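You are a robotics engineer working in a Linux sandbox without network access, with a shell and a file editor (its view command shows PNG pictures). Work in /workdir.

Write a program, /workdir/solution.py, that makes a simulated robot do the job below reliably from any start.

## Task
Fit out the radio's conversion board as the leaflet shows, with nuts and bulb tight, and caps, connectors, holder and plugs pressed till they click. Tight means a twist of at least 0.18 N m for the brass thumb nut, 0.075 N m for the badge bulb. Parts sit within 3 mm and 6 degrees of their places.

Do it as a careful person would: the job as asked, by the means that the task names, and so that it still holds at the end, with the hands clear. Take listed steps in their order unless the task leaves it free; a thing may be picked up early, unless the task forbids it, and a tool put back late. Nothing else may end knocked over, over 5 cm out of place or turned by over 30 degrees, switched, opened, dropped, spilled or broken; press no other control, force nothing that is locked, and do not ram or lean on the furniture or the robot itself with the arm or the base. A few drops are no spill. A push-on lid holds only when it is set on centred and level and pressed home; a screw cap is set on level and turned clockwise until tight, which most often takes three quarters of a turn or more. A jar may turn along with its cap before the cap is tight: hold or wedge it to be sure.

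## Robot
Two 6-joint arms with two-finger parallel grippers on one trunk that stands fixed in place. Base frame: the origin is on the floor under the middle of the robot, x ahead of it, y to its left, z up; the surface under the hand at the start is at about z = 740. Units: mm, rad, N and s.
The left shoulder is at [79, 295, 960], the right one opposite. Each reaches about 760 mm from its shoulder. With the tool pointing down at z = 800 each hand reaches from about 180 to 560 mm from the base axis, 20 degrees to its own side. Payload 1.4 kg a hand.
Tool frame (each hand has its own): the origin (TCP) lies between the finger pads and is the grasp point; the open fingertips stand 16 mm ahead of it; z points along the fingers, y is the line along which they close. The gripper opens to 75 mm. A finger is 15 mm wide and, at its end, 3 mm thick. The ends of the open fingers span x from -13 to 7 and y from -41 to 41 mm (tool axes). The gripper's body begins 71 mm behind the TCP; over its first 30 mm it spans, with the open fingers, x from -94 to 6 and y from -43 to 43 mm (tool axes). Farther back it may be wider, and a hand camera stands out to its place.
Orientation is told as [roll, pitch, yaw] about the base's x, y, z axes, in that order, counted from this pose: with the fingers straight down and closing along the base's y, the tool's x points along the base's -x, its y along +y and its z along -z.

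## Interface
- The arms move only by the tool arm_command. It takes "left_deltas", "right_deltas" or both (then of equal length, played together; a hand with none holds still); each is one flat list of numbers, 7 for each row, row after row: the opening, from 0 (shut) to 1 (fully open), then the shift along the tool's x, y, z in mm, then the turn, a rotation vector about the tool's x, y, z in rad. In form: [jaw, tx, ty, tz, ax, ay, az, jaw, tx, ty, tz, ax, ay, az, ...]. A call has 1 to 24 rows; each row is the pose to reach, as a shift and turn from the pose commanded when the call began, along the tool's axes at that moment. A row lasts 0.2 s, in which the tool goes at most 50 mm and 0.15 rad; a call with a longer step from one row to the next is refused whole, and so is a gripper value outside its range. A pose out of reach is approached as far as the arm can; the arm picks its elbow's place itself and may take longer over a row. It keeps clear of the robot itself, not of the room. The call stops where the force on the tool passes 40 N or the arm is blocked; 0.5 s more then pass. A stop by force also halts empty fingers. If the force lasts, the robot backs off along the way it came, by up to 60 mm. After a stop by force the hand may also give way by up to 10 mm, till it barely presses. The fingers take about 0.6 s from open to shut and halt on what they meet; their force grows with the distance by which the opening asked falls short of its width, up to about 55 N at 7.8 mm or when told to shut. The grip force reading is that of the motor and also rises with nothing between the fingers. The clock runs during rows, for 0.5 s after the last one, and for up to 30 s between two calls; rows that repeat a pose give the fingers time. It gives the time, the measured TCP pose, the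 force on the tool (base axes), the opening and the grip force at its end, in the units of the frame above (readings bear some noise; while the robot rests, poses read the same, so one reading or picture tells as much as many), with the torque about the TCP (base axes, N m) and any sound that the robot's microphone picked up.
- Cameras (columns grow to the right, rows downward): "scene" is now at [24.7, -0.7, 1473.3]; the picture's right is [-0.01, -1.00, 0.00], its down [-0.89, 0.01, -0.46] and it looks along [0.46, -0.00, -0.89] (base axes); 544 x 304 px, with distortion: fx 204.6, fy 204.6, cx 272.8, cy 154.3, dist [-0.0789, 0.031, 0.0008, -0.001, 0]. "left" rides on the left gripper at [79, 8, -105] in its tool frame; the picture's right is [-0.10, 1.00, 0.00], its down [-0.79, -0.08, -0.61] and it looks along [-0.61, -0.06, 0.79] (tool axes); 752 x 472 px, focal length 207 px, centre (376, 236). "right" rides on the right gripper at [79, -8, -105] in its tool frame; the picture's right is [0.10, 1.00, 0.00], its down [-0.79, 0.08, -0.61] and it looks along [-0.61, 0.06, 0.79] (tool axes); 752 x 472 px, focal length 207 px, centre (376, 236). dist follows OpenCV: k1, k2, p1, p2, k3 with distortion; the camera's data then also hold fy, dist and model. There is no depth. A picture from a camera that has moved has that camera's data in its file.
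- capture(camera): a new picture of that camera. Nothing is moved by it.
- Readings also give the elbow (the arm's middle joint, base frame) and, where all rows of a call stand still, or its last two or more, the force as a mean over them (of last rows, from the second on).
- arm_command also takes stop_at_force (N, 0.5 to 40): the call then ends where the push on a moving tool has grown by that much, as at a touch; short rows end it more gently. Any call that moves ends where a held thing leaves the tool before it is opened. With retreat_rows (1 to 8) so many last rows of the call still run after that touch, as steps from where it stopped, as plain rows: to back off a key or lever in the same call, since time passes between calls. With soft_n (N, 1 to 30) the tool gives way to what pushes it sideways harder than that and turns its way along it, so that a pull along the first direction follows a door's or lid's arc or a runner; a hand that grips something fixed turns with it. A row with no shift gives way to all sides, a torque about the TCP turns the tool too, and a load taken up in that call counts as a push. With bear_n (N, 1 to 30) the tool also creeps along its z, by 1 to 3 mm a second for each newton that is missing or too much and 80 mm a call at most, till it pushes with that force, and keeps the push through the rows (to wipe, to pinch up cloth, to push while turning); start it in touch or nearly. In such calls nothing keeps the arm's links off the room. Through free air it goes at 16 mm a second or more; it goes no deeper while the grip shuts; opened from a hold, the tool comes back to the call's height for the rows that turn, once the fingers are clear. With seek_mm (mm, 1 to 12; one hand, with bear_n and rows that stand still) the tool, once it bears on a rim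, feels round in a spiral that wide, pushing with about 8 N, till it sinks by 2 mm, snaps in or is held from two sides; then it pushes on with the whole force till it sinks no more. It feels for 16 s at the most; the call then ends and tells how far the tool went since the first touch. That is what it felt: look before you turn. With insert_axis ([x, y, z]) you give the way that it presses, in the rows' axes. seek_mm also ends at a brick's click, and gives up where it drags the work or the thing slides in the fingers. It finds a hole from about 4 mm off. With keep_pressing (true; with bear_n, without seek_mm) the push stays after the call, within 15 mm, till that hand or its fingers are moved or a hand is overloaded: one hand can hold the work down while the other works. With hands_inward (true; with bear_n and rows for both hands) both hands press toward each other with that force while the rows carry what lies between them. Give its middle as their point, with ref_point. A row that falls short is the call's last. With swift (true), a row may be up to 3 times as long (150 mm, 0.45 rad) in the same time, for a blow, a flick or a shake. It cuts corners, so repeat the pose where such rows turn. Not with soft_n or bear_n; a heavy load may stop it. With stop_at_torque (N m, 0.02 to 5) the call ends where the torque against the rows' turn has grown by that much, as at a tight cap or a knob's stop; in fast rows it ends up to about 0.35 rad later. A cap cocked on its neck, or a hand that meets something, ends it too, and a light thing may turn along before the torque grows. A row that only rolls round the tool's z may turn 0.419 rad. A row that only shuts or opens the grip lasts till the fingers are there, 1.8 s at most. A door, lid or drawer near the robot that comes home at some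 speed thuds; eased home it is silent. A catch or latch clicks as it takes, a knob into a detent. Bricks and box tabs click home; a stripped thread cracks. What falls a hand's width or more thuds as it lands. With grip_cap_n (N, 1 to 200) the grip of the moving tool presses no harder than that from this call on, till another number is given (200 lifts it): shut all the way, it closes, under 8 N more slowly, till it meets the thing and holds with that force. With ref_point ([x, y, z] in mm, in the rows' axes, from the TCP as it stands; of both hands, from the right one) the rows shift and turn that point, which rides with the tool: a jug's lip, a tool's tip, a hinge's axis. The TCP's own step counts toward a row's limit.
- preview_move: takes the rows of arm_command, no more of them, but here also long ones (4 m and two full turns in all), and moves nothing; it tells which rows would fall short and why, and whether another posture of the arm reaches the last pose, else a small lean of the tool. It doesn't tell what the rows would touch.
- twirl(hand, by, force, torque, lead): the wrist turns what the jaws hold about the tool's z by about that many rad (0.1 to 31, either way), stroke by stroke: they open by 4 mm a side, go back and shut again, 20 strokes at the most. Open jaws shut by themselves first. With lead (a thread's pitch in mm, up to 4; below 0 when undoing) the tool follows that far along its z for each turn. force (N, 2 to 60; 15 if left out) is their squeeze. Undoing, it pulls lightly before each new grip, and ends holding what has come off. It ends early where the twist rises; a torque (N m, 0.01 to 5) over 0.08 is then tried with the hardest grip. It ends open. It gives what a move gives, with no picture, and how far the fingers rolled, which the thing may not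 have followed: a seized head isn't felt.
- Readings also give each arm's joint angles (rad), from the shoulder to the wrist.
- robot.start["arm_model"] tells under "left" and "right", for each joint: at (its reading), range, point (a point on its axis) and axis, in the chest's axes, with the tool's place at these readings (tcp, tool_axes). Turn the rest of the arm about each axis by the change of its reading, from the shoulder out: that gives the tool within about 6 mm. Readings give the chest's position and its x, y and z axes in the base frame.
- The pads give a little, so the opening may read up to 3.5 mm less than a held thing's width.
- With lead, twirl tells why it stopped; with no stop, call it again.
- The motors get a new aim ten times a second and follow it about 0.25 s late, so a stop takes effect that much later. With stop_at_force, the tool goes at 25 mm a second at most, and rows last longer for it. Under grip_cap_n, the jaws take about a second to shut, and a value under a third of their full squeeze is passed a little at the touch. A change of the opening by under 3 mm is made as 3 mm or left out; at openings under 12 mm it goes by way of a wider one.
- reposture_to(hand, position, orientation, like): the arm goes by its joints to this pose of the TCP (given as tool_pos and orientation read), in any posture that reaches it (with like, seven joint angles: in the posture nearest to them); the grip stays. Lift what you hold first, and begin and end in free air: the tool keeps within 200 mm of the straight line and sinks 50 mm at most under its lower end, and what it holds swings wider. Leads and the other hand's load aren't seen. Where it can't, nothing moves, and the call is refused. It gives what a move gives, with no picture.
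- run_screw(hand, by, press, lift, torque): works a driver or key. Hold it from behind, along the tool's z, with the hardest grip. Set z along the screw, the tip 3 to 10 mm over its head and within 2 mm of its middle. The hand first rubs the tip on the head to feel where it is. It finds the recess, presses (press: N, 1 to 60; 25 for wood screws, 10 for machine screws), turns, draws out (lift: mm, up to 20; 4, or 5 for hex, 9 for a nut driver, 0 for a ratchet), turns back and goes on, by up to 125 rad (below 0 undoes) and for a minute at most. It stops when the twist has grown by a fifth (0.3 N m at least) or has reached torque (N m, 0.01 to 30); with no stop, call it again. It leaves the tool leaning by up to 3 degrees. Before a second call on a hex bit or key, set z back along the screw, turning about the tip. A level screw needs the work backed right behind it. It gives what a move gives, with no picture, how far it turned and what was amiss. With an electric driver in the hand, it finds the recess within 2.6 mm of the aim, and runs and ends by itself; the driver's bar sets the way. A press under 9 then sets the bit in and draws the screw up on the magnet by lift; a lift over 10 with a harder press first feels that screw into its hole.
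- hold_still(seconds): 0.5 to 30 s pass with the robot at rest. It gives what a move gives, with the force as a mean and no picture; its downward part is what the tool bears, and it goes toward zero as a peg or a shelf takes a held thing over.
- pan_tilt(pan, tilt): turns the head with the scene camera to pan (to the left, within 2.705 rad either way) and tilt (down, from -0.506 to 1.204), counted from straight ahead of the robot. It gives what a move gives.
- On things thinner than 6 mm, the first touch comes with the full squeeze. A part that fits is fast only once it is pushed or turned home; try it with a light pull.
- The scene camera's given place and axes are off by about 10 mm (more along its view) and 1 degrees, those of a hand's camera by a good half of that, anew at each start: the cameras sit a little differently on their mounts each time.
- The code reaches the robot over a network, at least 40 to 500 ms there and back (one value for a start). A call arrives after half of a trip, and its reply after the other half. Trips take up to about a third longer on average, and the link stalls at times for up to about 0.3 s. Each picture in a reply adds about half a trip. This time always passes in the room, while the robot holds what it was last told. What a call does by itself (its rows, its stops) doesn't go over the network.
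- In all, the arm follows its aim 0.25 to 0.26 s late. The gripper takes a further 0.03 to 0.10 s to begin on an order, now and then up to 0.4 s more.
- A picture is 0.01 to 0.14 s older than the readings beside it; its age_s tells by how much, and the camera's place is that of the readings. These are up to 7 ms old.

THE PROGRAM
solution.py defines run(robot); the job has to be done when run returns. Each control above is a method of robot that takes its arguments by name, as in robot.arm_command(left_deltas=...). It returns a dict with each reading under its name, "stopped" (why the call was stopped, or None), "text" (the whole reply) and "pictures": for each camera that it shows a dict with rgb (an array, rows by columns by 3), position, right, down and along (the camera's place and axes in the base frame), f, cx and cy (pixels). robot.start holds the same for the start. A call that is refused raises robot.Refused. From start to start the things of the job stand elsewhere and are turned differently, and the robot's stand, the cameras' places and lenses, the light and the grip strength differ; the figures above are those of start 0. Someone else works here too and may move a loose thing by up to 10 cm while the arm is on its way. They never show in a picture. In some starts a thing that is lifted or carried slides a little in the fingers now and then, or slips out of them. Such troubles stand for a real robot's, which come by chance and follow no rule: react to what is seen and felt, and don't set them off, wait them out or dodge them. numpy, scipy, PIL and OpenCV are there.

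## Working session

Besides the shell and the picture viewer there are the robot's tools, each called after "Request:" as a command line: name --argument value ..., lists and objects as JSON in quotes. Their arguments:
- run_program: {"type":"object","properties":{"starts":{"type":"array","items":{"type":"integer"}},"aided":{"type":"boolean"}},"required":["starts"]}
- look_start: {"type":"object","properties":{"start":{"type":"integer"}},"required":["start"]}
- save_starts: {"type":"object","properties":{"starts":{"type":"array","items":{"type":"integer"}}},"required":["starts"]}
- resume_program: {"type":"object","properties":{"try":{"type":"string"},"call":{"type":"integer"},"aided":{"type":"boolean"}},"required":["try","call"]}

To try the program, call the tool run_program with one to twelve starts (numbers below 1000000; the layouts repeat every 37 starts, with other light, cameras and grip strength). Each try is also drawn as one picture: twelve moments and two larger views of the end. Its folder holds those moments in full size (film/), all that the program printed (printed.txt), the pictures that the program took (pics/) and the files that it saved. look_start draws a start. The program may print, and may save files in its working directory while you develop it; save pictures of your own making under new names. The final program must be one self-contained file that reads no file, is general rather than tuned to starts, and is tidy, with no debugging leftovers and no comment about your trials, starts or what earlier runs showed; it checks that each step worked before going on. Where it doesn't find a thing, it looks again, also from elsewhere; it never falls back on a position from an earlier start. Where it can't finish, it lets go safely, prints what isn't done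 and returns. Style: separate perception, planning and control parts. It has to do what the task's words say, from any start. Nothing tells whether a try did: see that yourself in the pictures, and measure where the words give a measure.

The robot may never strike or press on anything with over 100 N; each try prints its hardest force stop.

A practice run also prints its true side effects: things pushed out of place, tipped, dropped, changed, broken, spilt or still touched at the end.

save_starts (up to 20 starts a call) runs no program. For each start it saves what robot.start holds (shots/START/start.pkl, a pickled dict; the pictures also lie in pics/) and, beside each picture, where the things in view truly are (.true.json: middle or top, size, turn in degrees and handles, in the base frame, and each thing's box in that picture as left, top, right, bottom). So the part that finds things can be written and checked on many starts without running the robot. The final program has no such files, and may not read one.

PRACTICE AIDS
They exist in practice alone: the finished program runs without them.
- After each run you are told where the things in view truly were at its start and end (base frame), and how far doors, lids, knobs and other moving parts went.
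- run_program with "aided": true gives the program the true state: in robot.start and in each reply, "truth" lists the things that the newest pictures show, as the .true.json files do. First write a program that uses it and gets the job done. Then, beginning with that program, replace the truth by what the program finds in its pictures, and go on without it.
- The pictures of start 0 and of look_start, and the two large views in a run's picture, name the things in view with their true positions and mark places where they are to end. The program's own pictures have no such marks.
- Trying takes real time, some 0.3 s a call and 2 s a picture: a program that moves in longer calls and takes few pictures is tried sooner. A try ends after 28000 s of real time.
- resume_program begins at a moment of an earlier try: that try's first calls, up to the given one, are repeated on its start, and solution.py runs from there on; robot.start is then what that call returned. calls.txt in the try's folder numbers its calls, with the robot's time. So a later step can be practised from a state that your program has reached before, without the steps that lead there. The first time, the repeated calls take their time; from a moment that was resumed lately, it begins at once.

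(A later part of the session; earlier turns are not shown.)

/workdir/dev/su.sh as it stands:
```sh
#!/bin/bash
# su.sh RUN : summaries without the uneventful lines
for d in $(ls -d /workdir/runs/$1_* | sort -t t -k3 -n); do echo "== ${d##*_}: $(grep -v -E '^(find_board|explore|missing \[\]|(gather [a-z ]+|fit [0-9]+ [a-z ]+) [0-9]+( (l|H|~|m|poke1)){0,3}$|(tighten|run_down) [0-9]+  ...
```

Request:
run_program --starts '[0,1,3,5,11,13,15,16,18,19]'

```text
start 0: the program ran to its end; ended at 225 s after 122 calls; force stops 0; side effects: none; picture: runs/036_start0/film.png
truly, at the start (base frame, mm): conversion board middle [476.0, 76.0, 778.0], turned -93.0 degrees; red amplifier module middle [549.0, -167.0, 751.0], turned 16.0 degrees; white spacer middle [516.0, -88.0, 747.0], turned 147.0 degrees; white spacer middle [610.0, 142.0, 747.0], turned 158.0 degrees; white spacer middle [439.0, -207.0, 747.0], turned -79.0 degrees; black power supply middle [541.0, 311.0, 756.0], turned 31.0 degrees; wooden clamp bar middle [300.0, 186.0, 746.0], turned -160.0 degrees; black post cap middle [442.0, -302.0, 746.0], turned -131.0 degrees; black post cap middle [299.0, -71.0, 746.0], turned 76.0 degrees; black post cap middle [486.0, -254.0, 746.0], turned -111.0 degrees; black post cap middle [341.0, -92.0, 746.0], turned -155.0 degrees; green terminal block middle [288.0, -139.0, 746.0], turned 174.0 degrees; green terminal block middle [610.0, -39.0, 746.0], turned -128.0 degrees; brass thumb nut middle [308.0, 108.0, 747.0], turned 12.0 degrees; brass thumb nut middle [414.0, 281.0, 747.0], turned -105.0 degrees; green lever connector middle [386.0, 399.0, 747.0], turned 0.0 degrees
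truly, at the end (base frame, mm): conversion board middle [476.0, 76.0, 778.0], turned -93.0 degrees; red amplifier module middle [549.0, -167.0, 751.0], turned 16.0 degrees; white spacer middle [516.0, -88.0, 747.0], turned 147.0 degrees; white spacer middle [591.0, -93.0, 747.0], turned -108.0 degrees; white spacer middle [610.0, 142.0, 747.0], turned 158.0 degrees; white spacer middle [439.0, -207.0, 747.0], turned -79.0 degrees; black power supply middle [531.0, 136.0, 771.0], turned -93.0 degrees; wooden clamp bar middle [532.0, 131.0, 793.0], turned -92.0 degrees; black post cap middle [442.0, -302.0, 746.0], turned -131.0 degrees; black post cap middle [486.0, -254.0, 746.0], turned -111.0 degrees; green terminal block middle [288.0, -139.0, 746.0], turned 174.0 degrees; green terminal block middle [396.0, -103.0, 746.0], turned 172.0 degrees; brass thumb nut middle [308.0, 108.0, 747.0], turned 12.0 degrees; brass thumb nut middle [414.0, 281.0, 747.0], turned -105.0 degrees; green lever connector middle [386.0, 399.0, 747.0], turned 0.0 degrees; green lever connector middle [653.0, 399.0, 747.0], turned 119.0 degrees

start 1: the program ran to its end; ended at 303 s after 194 calls; force stops 0; side effects: none; picture: runs/036_start1/film.png
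truly, at the start (base frame, mm): conversion board middle [569.0, 34.0, 778.0], turned -89.0 degrees; red amplifier module middle [636.0, -179.0, 751.0], turned -80.0 degrees; white spacer middle [394.0, -225.0, 747.0], turned -48.0 degrees; white spacer middle [646.0, -331.0, 747.0], turned -163.0 degrees; white spacer middle [448.0, -179.0, 747.0], turned -62.0 degrees; white spacer middle [485.0, -363.0, 747.0], turned 74.0 degrees; black power supply middle [568.0, 251.0, 756.0], turned 132.0 degrees; wooden clamp bar middle [441.0, 408.0, 746.0], turned -151.0 degrees; black post cap middle [514.0, -170.0, 746.0], turned -27.0 degrees; black post cap middle [523.0, -237.0, 746.0], turned 89.0 degrees; black post cap middle [524.0, -291.0, 746.0], turned 164.0 degrees; green terminal block middle [605.0, -368.0, 746.0], turned -16.0 degrees; green terminal block middle [467.0, -241.0, 746.0], turned 80.0 degrees; brass thumb nut middle [722.0, 373.0, 747.0], turned -151.0 degrees; brass thumb nut middle [392.0, 202.0, 747.0], turned 50.0 degrees; green lever connector middle [434.0, 113.0, 747.0], turned -170.0 degrees
truly, at the end (base frame, mm): conversion board middle [569.0, 34.0, 778.0], turned -89.0 degrees; red amplifier module middle [636.0, -179.0, 751.0], turned -80.0 degrees; white spacer middle [394.0, -225.0, 747.0], turned -48.0 degrees; white spacer middle [646.0, -331.0, 747.0], turned -163.0 degrees; white spacer middle [448.0, -179.0, 747.0], turned -62.0 degrees; white spacer middle [485.0, -363.0, 747.0], turned 74.0 degrees; black power supply middle [620.0, 97.0, 771.0], turned -90.0 degrees; wooden clamp bar middle [621.0, 92.0, 793.0], turned -89.0 degrees; black post cap middle [514.0, -170.0, 746.0], turned -27.0 degrees; black post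 cap middle [523.0, -237.0, 746.0], turned 89.0 degrees; black post cap middle [524.0, -291.0, 746.0], turned 164.0 degrees; black post cap middle [401.0, -289.0, 746.0], turned -58.0 degrees; green terminal block middle [457.0, -317.0, 746.0], turned 28.0 degrees; green terminal block middle [467.0, -241.0, 746.0], turned 80.0 degrees; brass thumb nut middle [722.0, 373.0, 747.0], turned -151.0 degrees; brass thumb nut middle [392.0, 202.0, 747.0], turned 50.0 degrees

start 3: the program ran to its end; ended at 271 s after 165 calls; force stops 0; side effects: none; picture: runs/036_start3/film.png
truly, at the start (base frame, mm): conversion board middle [518.0, 48.0, 778.0], turned 92.0 degrees; red amplifier module middle [583.0, -270.0, 751.0], turned -9.0 degrees; white spacer middle [384.0, -166.0, 747.0], turned -32.0 degrees; white spacer middle [463.0, -233.0, 747.0], turned 148.0 degrees; white spacer middle [589.0, -178.0, 747.0], turned -143.0 degrees; white spacer middle [406.0, -256.0, 747.0], turned -85.0 degrees; black power supply middle [628.0, 289.0, 756.0], turned -77.0 degrees; wooden clamp bar middle [383.0, 228.0, 746.0], turned 83.0 degrees; black post cap middle [497.0, -405.0, 746.0], turned -150.0 degrees; black post cap middle [529.0, -125.0, 746.0], turned -36.0 degrees; black post cap middle [397.0, -316.0, 746.0], turned -102.0 degrees; green terminal block middle [380.0, -214.0, 746.0], turned 154.0 degrees; green terminal block middle [358.0, -286.0, 746.0], turned -57.0 degrees; brass thumb nut middle [487.0, 247.0, 747.0], turned -102.0 degrees; brass thumb nut middle [383.0, 114.0, 747.0], turned 71.0 degrees; green lever connector middle [372.0, 305.0, 747.0], turned -141.0 degrees
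truly, at the end (base frame, mm): conversion board middle [518.0, 48.0, 778.0], turned 92.0 degrees; red amplifier module middle [583.0, -270.0, 751.0], turned -9.0 degrees; white spacer middle [384.0, -166.0, 747.0], turned -32.0 degrees; white spacer middle [463.0, -233.0, 747.0], turned 148.0 degrees; white spacer middle [589.0, -178.0, 747.0], turned -143.0 degrees; white spacer middle [406.0, -256.0, 747.0], turned -85.0 degrees; black power supply middle [468.0, -16.0, 771.0], turned 92.0 degrees; wooden clamp bar middle [468.0, -12.0, 793.0], turned 92.0 degrees; black post cap middle [497.0, -405.0, 746.0], turned -150.0 degrees; black post cap middle [530.0, -124.0, 746.0], turned 54.0 degrees; black post cap middle [397.0, -316.0, 746.0], turned -102.0 degrees; green terminal block middle [380.0, -214.0, 746.0], turned 154.0 degrees; green terminal block middle [358.0, -286.0, 746.0], turned -57.0 degrees; brass thumb nut middle [487.0, 247.0, 747.0], turned -102.0 degrees; brass thumb nut middle [383.0, 114.0, 747.0], turned 71.0 degrees; green lever connector middle [372.0, 305.0, 747.0], turned -141.0 degrees

start 5: the program ran to its end; ended at 364 s after 241 calls; force stops 0; side effects: none; picture: runs/036_start5/film.png
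truly, at the start (base frame, mm): conversion board middle [475.0, -20.0, 778.0], turned -90.0 degrees; red amplifier module middle [423.0, -431.0, 751.0], turned 86.0 degrees; white spacer middle [500.0, -227.0, 747.0], turned 137.0 degrees; white spacer middle [603.0, -141.0, 747.0], turned 140.0 degrees; white spacer middle [353.0, -358.0, 747.0], turned 109.0 degrees; white spacer middle [325.0, -230.0, 747.0], turned -125.0 degrees; black power supply middle [638.0, 276.0, 756.0], turned 79.0 degrees; wooden clamp bar middle [547.0, 179.0, 746.0], turned -78.0 degrees; black post cap middle [394.0, -248.0, 746.0], turned -152.0 degrees; black post cap middle [456.0, -216.0, 746.0], turned 95.0 degrees; black post cap middle [399.0, -213.0, 746.0], turned 160.0 degrees; green terminal block middle [306.0, -392.0, 746.0], turned -88.0 degrees; green terminal block middle [505.0, -175.0, 746.0], turned 1.0 degrees; brass thumb nut middle [511.0, 233.0, 747.0], turned -166.0 degrees; brass thumb nut middle [272.0, 68.0, 747.0], turned 112.0 degrees; green lever connector middle [420.0, 208.0, 747.0], turned 112.0 degrees
truly, at the end (base frame, mm): conversion board middle [475.0, -20.0, 778.0], turned -90.0 degrees; red amplifier module middle [423.0, -431.0, 751.0], turned 86.0 degrees; white spacer middle [500.0, -227.0, 747.0], turned 137.0 degrees; white spacer middle [603.0, -141.0, 747.0], turned 140.0 degrees; white spacer middle [353.0, -358.0, 747.0], turned 109.0 degrees; white spacer middle [325.0, -230.0, 747.0], turned -125.0 degrees; black power supply middle [527.0, 43.0, 771.0], turned -89.0 degrees; wooden clamp bar middle [527.0, 38.0, 793.0], turned -91.0 degrees; black post cap middle [394.0, -248.0, 746.0], turned -152.0 degrees; black post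 cap middle [456.0, -216.0, 746.0], turned 95.0 degrees; black post cap middle [462.0, -306.0, 746.0], turned 0.0 degrees; black post cap middle [399.0, -213.0, 746.0], turned 160.0 degrees; green terminal block middle [306.0, -392.0, 746.0], turned -88.0 degrees; green terminal block middle [505.0, -175.0, 746.0], turned 1.0 degrees; brass thumb nut middle [511.0, 233.0, 747.0], turned -166.0 degrees; brass thumb nut middle [272.0, 68.0, 747.0], turned 112.0 degrees

start 11: the program ran to its end; ended at 261 s after 151 calls; force stops 0; side effects: none; picture: runs/036_start11/film.png
truly, at the start (base frame, mm): conversion board middle [522.0, 127.0, 778.0], turned -91.0 degrees; red amplifier module middle [608.0, -196.0, 751.0], turned -34.0 degrees; white spacer middle [500.0, -33.0, 747.0], turned -67.0 degrees; white spacer middle [444.0, -200.0, 747.0], turned -9.0 degrees; white spacer middle [663.0, -7.0, 747.0], turned 44.0 degrees; white spacer middle [601.0, -87.0, 747.0], turned -30.0 degrees; black power supply middle [650.0, 382.0, 756.0], turned -86.0 degrees; wooden clamp bar middle [497.0, 359.0, 746.0], turned -59.0 degrees; black post cap middle [346.0, -165.0, 746.0], turned -101.0 degrees; black post cap middle [434.0, -30.0, 746.0], turned -44.0 degrees; black post cap middle [475.0, -74.0, 746.0], turned -13.0 degrees; green terminal block middle [368.0, -123.0, 746.0], turned 77.0 degrees; green terminal block middle [374.0, 202.0, 746.0], turned -71.0 degrees; brass thumb nut middle [373.0, 155.0, 747.0], turned 131.0 degrees; brass thumb nut middle [417.0, 376.0, 747.0], turned 110.0 degrees; green lever connector middle [363.0, 399.0, 747.0], turned -143.0 degrees
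truly, at the end (base frame, mm): conversion board middle [522.0, 127.0, 778.0], turned -91.0 degrees; red amplifier module middle [608.0, -196.0, 751.0], turned -34.0 degrees; white spacer middle [500.0, -33.0, 747.0], turned -67.0 degrees; white spacer middle [444.0, -200.0, 747.0], turned -9.0 degrees; white spacer middle [663.0, -7.0, 747.0], turned 44.0 degrees; white spacer middle [601.0, -87.0, 747.0], turned -30.0 degrees; black power supply middle [575.0, 189.0, 771.0], turned -92.0 degrees; wooden clamp bar middle [576.0, 184.0, 793.0], turned -92.0 degrees; black post cap middle [346.0, -165.0, 746.0], turned -101.0 degrees; black post cap middle [434.0, -30.0, 746.0], turned -44.0 degrees; black post cap middle [442.0, -133.0, 746.0], turned -96.0 degrees; black post cap middle [475.0, -74.0, 746.0], turned -13.0 degrees; green terminal block middle [368.0, -123.0, 746.0], turned 77.0 degrees; green terminal block middle [374.0, 202.0, 746.0], turned -71.0 degrees; brass thumb nut middle [373.0, 155.0, 747.0], turned 131.0 degrees; brass thumb nut middle [417.0, 376.0, 747.0], turned 110.0 degrees

start 13: the program ran to its end; ended at 203 s after 92 calls; force stops 0; side effects: none; picture: runs/036_start13/film.png
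truly, at the start (base frame, mm): conversion board middle [498.0, -21.0, 778.0], turned -91.0 degrees; red amplifier module middle [618.0, -337.0, 751.0], turned 38.0 degrees; white spacer middle [412.0, -323.0, 747.0], turned 127.0 degrees; white spacer middle [485.0, -188.0, 747.0], turned 56.0 degrees; white spacer middle [393.0, -357.0, 747.0], turned 22.0 degrees; white spacer middle [352.0, -254.0, 747.0], turned -163.0 degrees; black power supply middle [547.0, 252.0, 756.0], turned 45.0 degrees; wooden clamp bar middle [372.0, 311.0, 746.0], turned 150.0 degrees; black post cap middle [407.0, -180.0, 746.0], turned -62.0 degrees; black post cap middle [535.0, -214.0, 746.0], turned 177.0 degrees; black post cap middle [319.0, -235.0, 746.0], turned -138.0 degrees; black post cap middle [347.0, -193.0, 746.0], turned 143.0 degrees; green terminal block middle [394.0, -244.0, 746.0], turned -81.0 degrees; green terminal block middle [456.0, -296.0, 746.0], turned -154.0 degrees; brass thumb nut middle [438.0, 255.0, 747.0], turned 76.0 degrees; brass thumb nut middle [278.0, 108.0, 747.0], turned -29.0 degrees
truly, at the end (base frame, mm): conversion board middle [498.0, -21.0, 778.0], turned -91.0 degrees; red amplifier module middle [618.0, -337.0, 751.0], turned 38.0 degrees; white spacer middle [412.0, -323.0, 747.0], turned 127.0 degrees; white spacer middle [485.0, -188.0, 747.0], turned 56.0 degrees; white spacer middle [393.0, -357.0, 747.0], turned 22.0 degrees; white spacer middle [352.0, -254.0, 747.0], turned -163.0 degrees; black power supply middle [551.0, 41.0, 771.0], turned -91.0 degrees; wooden clamp bar middle [551.0, 36.0, 793.0], turned 89.0 degrees; black post cap middle [407.0, -180.0, 746.0], turned -62.0 degrees; black post cap middle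 [535.0, -214.0, 746.0], turned 177.0 degrees; black post cap middle [319.0, -235.0, 746.0], turned -138.0 degrees; black post cap middle [347.0, -193.0, 746.0], turned 143.0 degrees; green terminal block middle [394.0, -244.0, 746.0], turned -81.0 degrees; green terminal block middle [456.0, -296.0, 746.0], turned -154.0 degrees; brass thumb nut middle [450.0, 250.0, 751.0], turned 102.0 degrees; brass thumb nut middle [278.0, 108.0, 747.0], turned -29.0 degrees

start 15: the program ran to its end; ended at 253 s after 141 calls; force stops 0; side effects: none; picture: runs/036_start15/film.png
truly, at the start (base frame, mm): conversion board middle [569.0, -34.0, 778.0], turned -87.0 degrees; red amplifier module middle [633.0, -288.0, 751.0], turned 167.0 degrees; white spacer middle [414.0, -167.0, 747.0], turned 11.0 degrees; white spacer middle [665.0, -375.0, 747.0], turned -22.0 degrees; white spacer middle [420.0, -286.0, 747.0], turned 165.0 degrees; black power supply middle [651.0, 215.0, 756.0], turned -97.0 degrees; wooden clamp bar middle [400.0, 0.0, 746.0], turned -104.0 degrees; black post cap middle [509.0, -217.0, 746.0], turned 49.0 degrees; black post cap middle [625.0, -205.0, 746.0], turned 4.0 degrees; black post cap middle [559.0, -415.0, 746.0], turned -58.0 degrees; green terminal block middle [394.0, -344.0, 746.0], turned -138.0 degrees; green terminal block middle [517.0, -427.0, 746.0], turned 130.0 degrees; brass thumb nut middle [399.0, 168.0, 747.0], turned 90.0 degrees; brass thumb nut middle [427.0, 104.0, 747.0], turned -41.0 degrees; green lever connector middle [515.0, 263.0, 747.0], turned 76.0 degrees; green lever connector middle [467.0, 378.0, 747.0], turned -53.0 degrees
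truly, at the end (base frame, mm): conversion board middle [569.0, -34.0, 778.0], turned -87.0 degrees; red amplifier module middle [633.0, -288.0, 751.0], turned 167.0 degrees; white spacer middle [414.0, -167.0, 747.0], turned 11.0 degrees; white spacer middle [665.0, -375.0, 747.0], turned -22.0 degrees; white spacer middle [707.0, -120.0, 747.0], turned -145.0 degrees; white spacer middle [420.0, -286.0, 747.0], turned 165.0 degrees; black power supply middle [619.0, 31.0, 771.0], turned -88.0 degrees; wooden clamp bar middle [619.0, 25.0, 793.0], turned -88.0 degrees; black post cap middle [509.0, -217.0, 746.0], turned 49.0 degrees; black post cap middle [704.0, -3.0, 746.0], turned 20.0 degrees; black post cap middle [625.0, -205.0, 746.0], turned 4.0 degrees; black post cap middle [559.0, -415.0, 746.0], turned -58.0 degrees; green terminal block middle [394.0, -344.0, 746.0], turned -138.0 degrees; green terminal block middle [517.0, -427.0, 746.0], turned 130.0 degrees; brass thumb nut middle [399.0, 168.0, 747.0], turned 90.0 degrees; brass thumb nut middle [427.0, 104.0, 747.0], turned -41.0 degrees

start 16: the program ran to its end; ended at 361 s after 175 calls; force stops 0; side effects: none; picture: runs/036_start16/film.png
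truly, at the start (base frame, mm): conversion board middle [525.0, -70.0, 778.0], turned -90.0 degrees; red amplifier module middle [486.0, -484.0, 751.0], turned -27.0 degrees; white spacer middle [380.0, -242.0, 747.0], turned -42.0 degrees; white spacer middle [526.0, -341.0, 747.0], turned -81.0 degrees; black power supply middle [660.0, 270.0, 756.0], turned 112.0 degrees; wooden clamp bar middle [338.0, 90.0, 746.0], turned 165.0 degrees; black post cap middle [349.0, -275.0, 746.0], turned -30.0 degrees; black post cap middle [481.0, -399.0, 746.0], turned -162.0 degrees; black post cap middle [579.0, -403.0, 746.0], turned -152.0 degrees; green terminal block middle [495.0, -263.0, 746.0], turned -44.0 degrees; green terminal block middle [423.0, -224.0, 746.0], turned -77.0 degrees; brass thumb nut middle [373.0, 333.0, 747.0], turned 61.0 degrees; brass thumb nut middle [346.0, -23.0, 747.0], turned -142.0 degrees; green lever connector middle [363.0, 178.0, 747.0], turned 144.0 degrees; green lever connector middle [428.0, 146.0, 747.0], turned -159.0 degrees; badge lamp holder middle [450.0, -340.0, 753.0], turned -126.0 degrees
truly, at the end (base frame, mm): conversion board middle [525.0, -70.0, 778.0], turned -90.0 degrees; red amplifier module middle [486.0, -484.0, 751.0], turned -27.0 degrees; white spacer middle [630.0, -234.0, 747.0], turned -62.0 degrees; white spacer middle [700.0, -265.0, 747.0], turned 177.0 degrees; white spacer middle [380.0, -242.0, 747.0], turned -42.0 degrees; white spacer middle [526.0, -341.0, 747.0], turned -81.0 degrees; black power supply middle [577.0, -7.0, 771.0], turned -89.0 degrees; wooden clamp bar middle [578.0, -13.0, 793.0], turned 90.0 degrees; black post cap middle [349.0, -275.0, 746.0], turned -30.0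 degrees; black post cap middle [481.0, -399.0, 746.0], turned -162.0 degrees; black post cap middle [415.0, -403.0, 746.0], turned 83.0 degrees; black post cap middle [579.0, -403.0, 746.0], turned -152.0 degrees; green terminal block middle [495.0, -263.0, 746.0], turned -44.0 degrees; green terminal block middle [423.0, -224.0, 746.0], turned -77.0 degrees; brass thumb nut middle [373.0, 333.0, 747.0], turned 61.0 degrees; brass thumb nut middle [346.0, -23.0, 747.0], turned -142.0 degrees

start 18: the program ran to its end; ended at 333 s after 186 calls; force stops 0; side effects: none; picture: runs/036_start18/film.png
truly, at the start (base frame, mm): conversion board middle [490.0, -130.0, 778.0], turned -93.0 degrees; red amplifier module middle [528.0, -392.0, 751.0], turned -68.0 degrees; white spacer middle [285.0, -392.0, 747.0], turned 144.0 degrees; white spacer middle [320.0, -291.0, 747.0], turned -96.0 degrees; white spacer middle [458.0, -303.0, 747.0], turned 27.0 degrees; white spacer middle [617.0, -126.0, 747.0], turned -133.0 degrees; black power supply middle [413.0, 237.0, 756.0], turned 102.0 degrees; wooden clamp bar middle [514.0, 85.0, 746.0], turned 131.0 degrees; black post cap middle [339.0, -54.0, 746.0], turned 31.0 degrees; black post cap middle [575.0, -524.0, 746.0], turned 167.0 degrees; black post cap middle [286.0, -302.0, 746.0], turned -40.0 degrees; green terminal block middle [352.0, 60.0, 746.0], turned 19.0 degrees; green terminal block middle [320.0, -7.0, 746.0], turned -60.0 degrees; brass thumb nut middle [364.0, 107.0, 747.0], turned -103.0 degrees; brass thumb nut middle [425.0, 50.0, 747.0], turned -27.0 degrees; green lever connector middle [355.0, -97.0, 747.0], turned -85.0 degrees
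truly, at the end (base frame, mm): conversion board middle [483.0, -104.0, 778.0], turned -83.0 degrees; red amplifier module middle [528.0, -392.0, 751.0], turned -68.0 degrees; white spacer middle [285.0, -392.0, 747.0], turned 144.0 degrees; white spacer middle [320.0, -291.0, 747.0], turned -96.0 degrees; white spacer middle [458.0, -303.0, 747.0], turned 27.0 degrees; white spacer middle [617.0, -126.0, 747.0], turned -133.0 degrees; black power supply middle [526.0, -35.0, 771.0], turned -83.0 degrees; wooden clamp bar middle [527.0, -40.0, 793.0], turned 97.0 degrees; black post cap middle [437.0, -431.0, 746.0], turned -40.0 degrees; black post cap middle [286.0, -302.0, 746.0], turned -40.0 degrees; green terminal block middle [352.0, 60.0, 746.0], turned 19.0 degrees; green terminal block middle [320.0, -7.0, 746.0], turned -60.0 degrees; brass thumb nut middle [364.0, 107.0, 747.0], turned -103.0 degrees; brass thumb nut middle [424.0, 47.0, 747.0], turned -4.0 degrees; green lever connector middle [355.0, -97.0, 747.0], turned -85.0 degrees; green lever connector middle [303.0, 82.0, 747.0], turned 143.0 degrees

start 19: the program ran to its end; ended at 412 s after 279 calls; force stops 0; side effects: none; picture: runs/036_start19/film.png
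truly, at the start (base frame, mm): conversion board middle [525.0, 80.0, 778.0], turned -90.0 degrees; red amplifier module middle [428.0, -338.0, 751.0], turned 127.0 degrees; white spacer middle [532.0, -207.0, 747.0], turned -110.0 degrees; white spacer middle [515.0, -164.0, 747.0], turned 37.0 degrees; white spacer middle [464.0, -153.0, 747.0], turned 163.0 degrees; white spacer middle [528.0, -124.0, 747.0], turned -107.0 degrees; black power supply middle [633.0, 309.0, 756.0], turned -89.0 degrees; wooden clamp bar middle [382.0, 235.0, 746.0], turned -162.0 degrees; black post cap middle [640.0, -185.0, 746.0], turned -64.0 degrees; black post cap middle [470.0, -79.0, 746.0], turned 96.0 degrees; black post cap middle [641.0, -101.0, 746.0], turned 87.0 degrees; black post cap middle [608.0, -247.0, 746.0], turned -76.0 degrees; green terminal block middle [657.0, -3.0, 746.0], turned -86.0 degrees; green terminal block middle [492.0, -233.0, 746.0], turned 74.0 degrees; brass thumb nut middle [384.0, 436.0, 747.0], turned -112.0 degrees; brass thumb nut middle [428.0, 340.0, 747.0], turned 116.0 degrees
truly, at the end (base frame, mm): conversion board middle [525.0, 80.0, 778.0], turned -90.0 degrees; red amplifier module middle [428.0, -338.0, 751.0], turned 127.0 degrees; white spacer middle [532.0, -207.0, 747.0], turned -110.0 degrees; white spacer middle [515.0, -164.0, 747.0], turned 37.0 degrees; white spacer middle [464.0, -153.0, 747.0], turned 163.0 degrees; white spacer middle [528.0, -124.0, 747.0], turned -107.0 degrees; black power supply middle [577.0, 143.0, 771.0], turned -90.0 degrees; wooden clamp bar middle [578.0, 138.0, 793.0], turned -90.0 degrees; black post cap middle [422.0, -214.0, 746.0], turned 13.0 degrees; black post cap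 middle [470.0, -79.0, 746.0], turned 96.0 degrees; black post cap middle [414.0, -161.0, 746.0], turned 1.0 degrees; black post cap middle [485.0, -287.0, 746.0], turned -29.0 degrees; green terminal block middle [425.0, -104.0, 746.0], turned -83.0 degrees; green terminal block middle [492.0, -233.0, 746.0], turned 74.0 degrees; brass thumb nut middle [384.0, 436.0, 747.0], turned -112.0 degrees; brass thumb nut middle [428.0, 340.0, 747.0], turned 116.0 degrees
```

```bash
cd /workdir && ls && wc -l src/*.py && ls runs | tail -20 && dev/su.sh 036 260
```

```text
build.sh
dev
pics
rect.py
runs
shots
solution.py
src
src_030
src_032
src_033
src_034a
src_035
start0
topdown.py
v
   130 src/a_geometry.py
   346 src/b_models.py
   211 src/c_belief.py
   372 src/d_vision.py
   325 src/e_scene.py
   510 src/f_planning.py
   136 src/g_control.py
   374 src/h_skills.py
   251 src/i_job.py
  2655 total
033_start12
033_start13
033_start17
033_start3
033_start5
033_start8
034_start12
034_start3
035_start11
035_start5
036_start0
036_start1
036_start11
036_start13
036_start15
036_start16
036_start18
036_start19
036_start3
036_start5
== start0: missing ['thumb nut'];complete 30 s;11 power supply 58 ^ ~;clear_cord 11 power supply 84 s;cpu 42 calls 122 left [];
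== start1: missing ['thumb nut'];complete 30 s;11 power supply 72 CORD H l CORD H l CORD H l ~ l;clear_cord 11 power supply 166;cpu 44 calls 194 left [];
== start3: missing ['lever connector'];complete 31 s;11 power supply 93 H l ^;clear_cord 11 power supply 136;cpu 41 calls 165 left [];
== start5: 11 power supply 47 CORD H l H l ^ m m ~ m ~ m ~ m m m m [156: does not go in] l CORD H l ^;clear_cord 11 power supply 211 s;cpu 49 calls 241 left [];
== start11: gather cap 29 D H l;11 power supply 57 H l ^;clear_cord 11 power supply 103;12 clamp bar 105 CORD H l;cpu 42 calls 151 left [];
== start13: missing ['cap'];complete 31 s;11 power supply 33 ^;clear_cord 11 power supply 60 s;cpu 28 calls 92 left [];
== start15: missing ['stand', 'thumb nut'];complete 29 s s;gather cap 42 [42: is out of reach] [44: is out of reach] [46: is out of reach] [48: is out of reach] [50: is out of reach] [52: is out of reach] [54: is out of reach] [56: is out of reach];11 power supply 58 H l ^ m;clear_cord 11 power supply 106 s;cpu 48 calls 141 left [];
== start16: 11 power supply 46 [49: is not where it was] s CORD H l H l ^;clear_cord 11 power supply 134 s;cpu 46 calls 175 left [];
== start18: missing ['amplifier', 'thumb nut'];complete 29 s;11 power supply 65 ^;clear_cord 11 power supply 95 s;12 clamp bar 101 CORD H l CORD H l CORD H l;cpu 56 calls 186 left [];
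== start19: gather cap 82 H l H ~ l H l;11 power supply 132 H l ^ m m m m m m m m [213: does not go in] l ^;clear_cord 11 power supply 252;cpu 47 calls 279 left [];
```

```bash
cd /workdir && cat src/i_job.py src/g_control.py
```

```text
# ======================================================================================
# The job
# ======================================================================================

@dataclass(eq=False)
class Place:
    """Where the leaflet wants a part: on the board, or on the part in another place."""
    kind: Kind
    on: object
    at: tuple
    part: Thing = None
    turns: float = 0.0      # how far the part has been screwed in
    fast: bool = False      # clicked home or screwed tight

    @property
    def host(self):
        return self.on.part if isinstance(self.on, Place) else self.on

    @property
    def pose(self):
        return self.host.pose @ pose(p=self.at)

    @property
    def height(self):
        """How far over its seat the part should stand by now."""
        thread = self.kind.thread
        return max(self.kind.stop - self.turns * thread.pitch, 0) if thread else 0.0

    def vacate(self):
        """Takes the part to be loose again, and gives it."""
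        part, self.part, self.turns = self.part, None, 0.0
        part.hand_to(None)
        return part

    @property
    def done(self):
        return self.part is not None and (self.fast or not (self.kind.clicks or self.kind.thread))


def leaflet_steps(board):
    amp, holder = Place(AMP, board, (*AMP_AT, BOARD_TOP + 14)), Place(HOLDER, board, (*SEAT_AT, 16))
    posts = [AMP_AT + xy for xy in AMP_HOLES]
    return [*[Place(SPACER, board, (*xy, BOARD_TOP)) for xy in posts], amp,
            *[Place(CAP, board, (*xy, BOARD_TOP + 14 + PCB)) for xy in posts],
            *[Place(TERMINAL, amp, (*xy, PCB)) for xy in SOCKETS_AT],
            Place(SUPPLY, board, (*TRAY_AT, BOARD_TOP)), Place(BAR, board, (*TRAY_AT, BOARD_TOP + 32)),
            *[Place(NUT, board, (*xy, BOARD_TOP + 44)) for xy in STUDS_AT],
            Place(PLUG, amp, (*JACK_AT, 4)),
            *[Place(LEVER, board, (*xy, BOARD_TOP)) for xy in CLIPS_AT],
            holder, Place(BULB, holder, (0, 0, 27))]


class Job:
    """Works through the leaflet."""
    TRIES = 8

    def __init__(self, robot):
        self.fitter = Fitter(robot)
        self.scene, self.planner = self.fitter.scene, self.fitter.planner
        self.places = leaflet_steps(self.scene.board)

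    def attempt(self, action, *args):
        """Does a step; after trouble, gets the hands clear and tries it another way."""
        self.planner.setbacks.clear()
        for n in range(self.TRIES):
            try:
                return action(*args)
            except Trouble:
                self.fitter.recover()
                if n == self.TRIES - 1:
                    raise

    def choose(self, kind):
        """A loose part of the kind; it is looked for if none is known."""
        scene, board = self.scene, self.scene.board.middle
        if not scene.loose(kind):
            lost = [t.middle for t in scene.parts if t.kind is kind and not t.known]
            self.fitter.search(kind, scene.cord_root[0] if kind is PLUG else [*lost, board][0])
        return min(scene.loose(kind), key=lambda t: norm(t.middle - board) / 1000 + 2 * self.planner.blur(()))

    def plan(self, find_leg, thing, *goal):
        """A leg for the thing; if there seems to be none, its surroundings get a closer look."""
        try:
            return find_leg(thing, *goal)
        except Trouble:
            self.scene.survey(self.fitter.observe(thing.middle, 100 + thing.kind.radius))
            raise

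    def complete(self):
        """Looks for the parts that have not been seen yet."""
        for kind in LOOSE_KINDS:
            if kind in self.scene.missing() and kind is not STAND:
                with suppress(Trouble):
                    self.fitter.search(kind, self.scene.board.middle)

    def bring_near(self, thing):
        for _ in range(3):
            if is_far(thing):
                self.fitter.drag(thing)
            if not thing.known:
                raise Trouble(f"the {thing.kind.name} has rolled away")

    def move(self, thing):
        """Lays a part in the open; the plug is lifted so that its cord clears the studs."""
        self.bring_near(thing)
        hand = self.fitter.pick(thing, self.plan(self.planner.haul, thing))
        if thing.kind is PLUG and norm(thing.middle - self.scene.cord_root[0]) < CORD_LENGTH - 60:
            hand.rise(100)
        self.fitter.lay(hand)

    def gather(self, kind):
        """Moves into the open those parts of a kind to which the board's fittings would bar the way."""
        for thing in self.scene.loose(kind):
            if thing.loose and self.planner.hemmed_in(thing, [FITTINGS] + [CORD_ARCH] * (kind not in (CAP, TERMINAL))):
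                self.move(thing)

    def clear_cord(self, place):
        """Where the cord has come to lie along the supply, lifts the plug over the studs on to
        the mat. If that fails twice, the supply is taken out and set in anew."""
        if place.part and len(self.planner.setbacks) in (2, 5):
            self.move(place.vacate())
        if not place.part:
            self.fit(place)
        for _ in range(3):
            tangled, plug = self.fitter.cord_by(place.part), self.choose(PLUG)
            root, outward = self.scene.cord_root
            if not tangled and (plug.middle - root) @ outward > 0:
                return
            self.move(plug)
        raise Trouble("the cord stays in the way")

    def untangle(self, thing):
        """Gets the cord away from a part that is to be taken, by moving the plug or else the part."""
        for _ in range(3):
            if not self.fitter.cord_by(thing):
                return
            plug = None if len(self.planner.setbacks) % 3 == 2 else self.choose(PLUG)
            self.move(plug if plug and self.planner.has_room_for(plug) else thing)

    def fetch(self, place):
        """Gives a hand that holds a part as the place needs it."""
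        thing = self.choose(place.kind)
        for _ in range(6):
            self.bring_near(thing)
            if thing.kind.rests[0] is not UPRIGHT or thing.pose[2, 2] < 0.7:
                self.fitter.inspect(thing)
            if thing.kind in (SUPPLY, BAR, NUT) and len(self.planner.setbacks) < 5:
                self.untangle(thing)
            leg = self.plan(self.planner.next_leg, thing, place.pose)
            hand = self.fitter.pick(thing, leg)
            if leg.lean is not None:
                return hand
            self.fitter.lay(hand, leg.end)
            if not thing.loose:
                thing = self.choose(place.kind)
        raise Trouble(f"the {place.kind.name} cannot be turned the right way")

    def confirm(self, place):
        """Checks that the part stands in its place, by one clear sight or two fair ones."""
        thing, kind, scene, sights = place.part, place.kind, self.scene, 0
        tolerance = 2.8 + (kind.stop - place.height) * bool(kind.thread) * UP
        for view in self.fitter.views_of(thing):
            scene.track_board(view)
            seat = shifted(aligned(kind, place.pose, thing.pose), place.height * UP)
            thing.put(seat, [1, 1, 2, DEG, DEG, DEG], place.host)
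            clear = scene.track(view, thing, share=0.66)
            seen = clear or scene.track(view, thing, share=0.4)
            if seen and (abs(thing.middle - apply(seat, kind.middle)) < tolerance).all():
                sights += 2 if clear else 1
            if sights > 1 or place.fast:
                return
        place.vacate().forget()
        raise Trouble(f"the {kind.name} is not in its place")

    def reclaim(self, place):
        """Sees whether a part that has been lost stands in its place."""
        view, thing = self.fitter.observe(place.pose[:3, 3], 110 + 1.5 * place.kind.radius), self.scene.spare(place.kind)
        self.scene.track_board(view)
        last = thing.pose
        thing.put(shifted(place.pose, place.kind.stop / 2 * UP), [1, 1, 1 + place.kind.stop / 2, DEG, DEG, DEG], place.host)
        if self.scene.shows_at(view, thing):
            place.part = thing
        else:
            thing.put(last, Scene.AT_REST)
            thing.forget()

    def fit(self, place):
        if place.part is None and self.planner.setbacks and place.kind in self.scene.missing():
            self.reclaim(place)
        if place.part is None:
            place.fast = self.fitter.set_in(self.fetch(place), place)
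        self.confirm(place)
        if place.kind.clicks and not place.fast:
            place.fast = any(self.fitter.press_home(place, force) for force in (28, 36))
        if place.kind.clicks and not place.fast:
            self.confirm(place)
            place.fast = place.part.pose[2, 3] < place.pose[2, 3] + 0.9
            if not place.fast:
                place.vacate()
                raise Trouble(f"the {place.kind.name} does not click")
        if place.kind is PLUG:
            self.planner.reserved = [CORD_ARCH]
        if not place.kind.thread:
            place.part.constrain(aligned(place.kind, place.pose, place.part.pose),
                                 [0.7, 0.7, 0.1, 0.1 * DEG, 0.1 * DEG, DEG], against=place.host)

    def run_down(self, place):
        """Screws a nut down to just over the bar, which would tip if it were clamped at one end."""
        if self.planner.setbacks:
            self.fit(place)
        self.fitter.screw(place, (place.height - 1.3) / place.kind.thread.pitch)

    def tighten(self, place):
        if self.planner.setbacks:
            self.fit(place)
        place.fast = self.fitter.screw(place, place.height / place.kind.thread.pitch + 3)
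        if not place.fast:
            raise Trouble(f"the {place.kind.name} does not get tight")

    def steps(self):
        nuts = [place for place in self.places if place.kind is NUT]
        yield from ((step,) for step in (self.fitter.find_board, self.fitter.explore, self.complete))
        yield from ((self.gather, kind) for kind in (BAR, LEVER, BULB, HOLDER, NUT, TERMINAL, CAP))
        for place in self.places:
            yield self.fit, place
            if place.kind is SUPPLY:
                yield from ((self.clear_cord, place), (self.fit, place))
            if place is nuts[0]:
                yield self.run_down, place
            elif place.kind.thread:
                yield self.tighten, place
            if place is nuts[1]:
                yield from ((self.tighten, nut) for nut in nuts)

    def run(self):
        for action, *args in self.steps():
            try:
                self.attempt(action, *args)
            except Trouble as trouble:
                if action not in (self.gather, self.clear_cord):
                    print(f"Stopped: {trouble}.")
                    break
        for hand in self.fitter.hands.values():
            with suppress(Trouble):
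                self.fitter.park(hand)
        left = [place.kind.name for place in self.places if not place.done]
        print(f"Not done: {', '.join(left)}." if left else "The board is fitted out.")


def run(robot):
    Job(robot).run()
# ======================================================================================
# Control: one hand
# ======================================================================================

class Hand:
    """Drives one arm so that its true tool, not its command, goes where it is sent."""
    STIFFNESS = np.array([370, 370, 370, 16, 16, 16]) * 1e3     # of the joints, N mm / rad
    ROW_SHIFT, ROW_TURN, ROWS = 42.0, 0.125, 22

    def __init__(self, robot, scene, arm):
        self.robot, self.scene, self.arm = robot, scene, arm
        self.aim, self.jaw, self.parked = self.told, 1.0, False
        self.held, self.leg = None, None
        self.force, self.moment, self.clicks = np.zeros(3), np.zeros(3), 0

    @property
    def told(self):
        return chain(self.arm.side, self.arm.q)[0]

    @property
    def balls(self):
        own = gripper_balls(max(self.arm.gap, self.jaw * FULL_GAP))
        if self.held is None:
            return own
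        points = apply(self.held.local, self.held.kind.hull)
        return np.vstack([own, np.c_[points, np.zeros(len(points))]])

    @property
    def parking(self):
        return pose(tool_axes(0.7 * self.arm.side, 0), (270, 480 * self.arm.side, 1000))

    @property
    def bears(self):
        """Whether the tool rests on something."""
        return self.force[2] > 7

    def grips(self, width):
        return self.jaw == 0 and max(width - 4.5, 4) < self.arm.gap < width + 1.5

    def _listen(self, reply):
        for sounds in re.findall("heard:(.*)", reply["text"]):
            self.clicks += len(re.findall("snap|click", sounds)) - sounds.count("pop")
        return reply

    def look(self):
        name = self.arm.name
        return self.scene.view_from(self.arm, self._listen(self.robot.capture(camera=name))["pictures"][name])

    def _send(self, aims, **options):
        """One call, a row for each aim. Tells whether a torque that was waited for ended it."""
        arm, rows = self.arm, []
        for aim in aims:
            rows += [self.jaw, *untwist(inv(self.aim) @ aim)]
        try:
            reply = self._listen(self.robot.arm_command(**{arm.name + "_deltas": list(map(float, rows))}, **options))
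        except self.robot.Refused as refusal:
            raise Trouble(f"move refused: {refusal}")
        self.force = np.array(reply.get(arm.name + "_mean force", reply[arm.name + "_force"]))
        self.moment = np.array(reply[arm.name + "_moment"])
        arm.moved_to(arm.told_pose(reply), self.force)
        arm.gap, self.parked = reply[arm.name + "_finger_gap"], False
        self.aim = self.told if reply["stopped"] else aims[-1]
        if reply["stopped"] and "torque grew" not in reply["stopped"]:
            raise Trouble(f"move stopped: {reply['stopped']}")
        return bool(reply["stopped"])

    def follow(self, readings, pace=1.0, trust=0.6, **options):
        """Runs through joint readings, easing in and out. The share `trust` of what the
        tool then falls short is made up for in all later moves."""
        readings = np.array([solve_joints(self.arm.side, self.aim)[0], *readings])
        tools = np.array([chain(self.arm.side, q)[0] for q in readings])
        steps = np.array([untwist(D) for D in inv(tools[:-1]) @ tools[1:]])
        rows = np.maximum(norm(steps[:, :3], axis=1) / self.ROW_SHIFT, norm(steps[:, 3:], axis=1) / self.ROW_TURN)
        along = np.r_[0, np.cumsum(np.maximum(rows, abs(np.diff(readings, axis=0)).max(1) / 0.2) + 1e-6)] / pace
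        speeds = np.ones(int(along[-1] + 2.3) if along[-1] > 0.3 else 1)
        speeds[[0, -1]] = 0.5, 0.2
        at = np.cumsum(speeds) / speeds.sum() * along[-1]
        route = np.array([np.interp(at, along, joint) for joint in readings.T]).T
        for part in np.array_split(route, (len(route) - 1) // self.ROWS + 1):
            if self._send([chain(self.arm.side, q)[0] for q in part], **options):
                return True
        self.aim = self.aim @ twist(trust * (not self.bears) * untwist(inv(self.aim) @ self.told))
        return False

    def _pushing(self, q, push, point=(0, 0, 0)):
        """The aim with which the soft joints, held at q, push down at a point of the tool frame."""
        tool, points, axes = chain(self.arm.side, q)
        return q + push * (np.cross(apply(tool, point) - points, -UP) * axes).sum(1) / self.STIFFNESS

    def trace(self, tools, pace, trust=0.0, push=0.0, **options):
        return self.follow([self._pushing(self.arm.joints_for(M), push) for M in tools], pace, trust, **options)

    def glide(self, target, pace=0.5, trust=0.6):
        """Takes the tool straight to the target."""
        self.trace(line(self.arm.pose, target), pace, trust)

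    def rise(self, height, pace=0.4):
        """Lifts the tool, as straight as the arm's reach allows."""
        self.glide(self.arm.within_reach(shifted(self.arm.pose, height * UP)), pace)

    def withdraw(self):
        """Draws the open fingers back from a part, and up."""
        M = self.arm.pose
        self.glide(self.arm.within_reach(shifted(M, 16 * UP - 16 * M[:3, 2])), 0.4)

    def settle(self, target, point=(0, 0, 0), tolerance=1.1):
        """Comes down on the target, and hops till a point of the tool frame is within the
        tolerance. Always arriving from above keeps the joints' friction the same.
        Where it rests on something, it aims a little higher."""
        for _ in range(4):
            if self.bears:
                target = shifted(target, 1.5 * UP)
            elif norm((apply(target, point) - apply(self.arm.pose, point)) * (1, 1, 0.7)) < tolerance:
                break
            self.trace([shifted(target, 5 * UP), target], 0.12, 0.6)

    def press(self, point, way, limit=28.0):
        """Pushes down at a point of the tool frame, harder and harder, till a click is heard
        or the tool has gone that way; then it eases off. True after a click."""
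        q, clicks, floor = solve_joints(self.arm.side, self.aim)[0], self.clicks, self.arm.pose[2, 3] - way
        for push in np.arange(6, 2.2 * limit, 5):
            self._send([chain(self.arm.side, self._pushing(q, f, point))[0] for f in (push - 2.5, push, push, push)])
            if self.clicks > clicks or self.force[2] > limit or self.arm.pose[2, 3] < floor:
                break
        self.trace([self.arm.pose], 0.4)
        return self.clicks > clicks

    def open(self, gap):
        self.jaw = min(gap / FULL_GAP, 1.0)
        self._send([self.aim], grip_cap_n=200)

    def close(self, force):
        self.jaw = 0.0
        self._send([self.aim] * 2, grip_cap_n=force)
```

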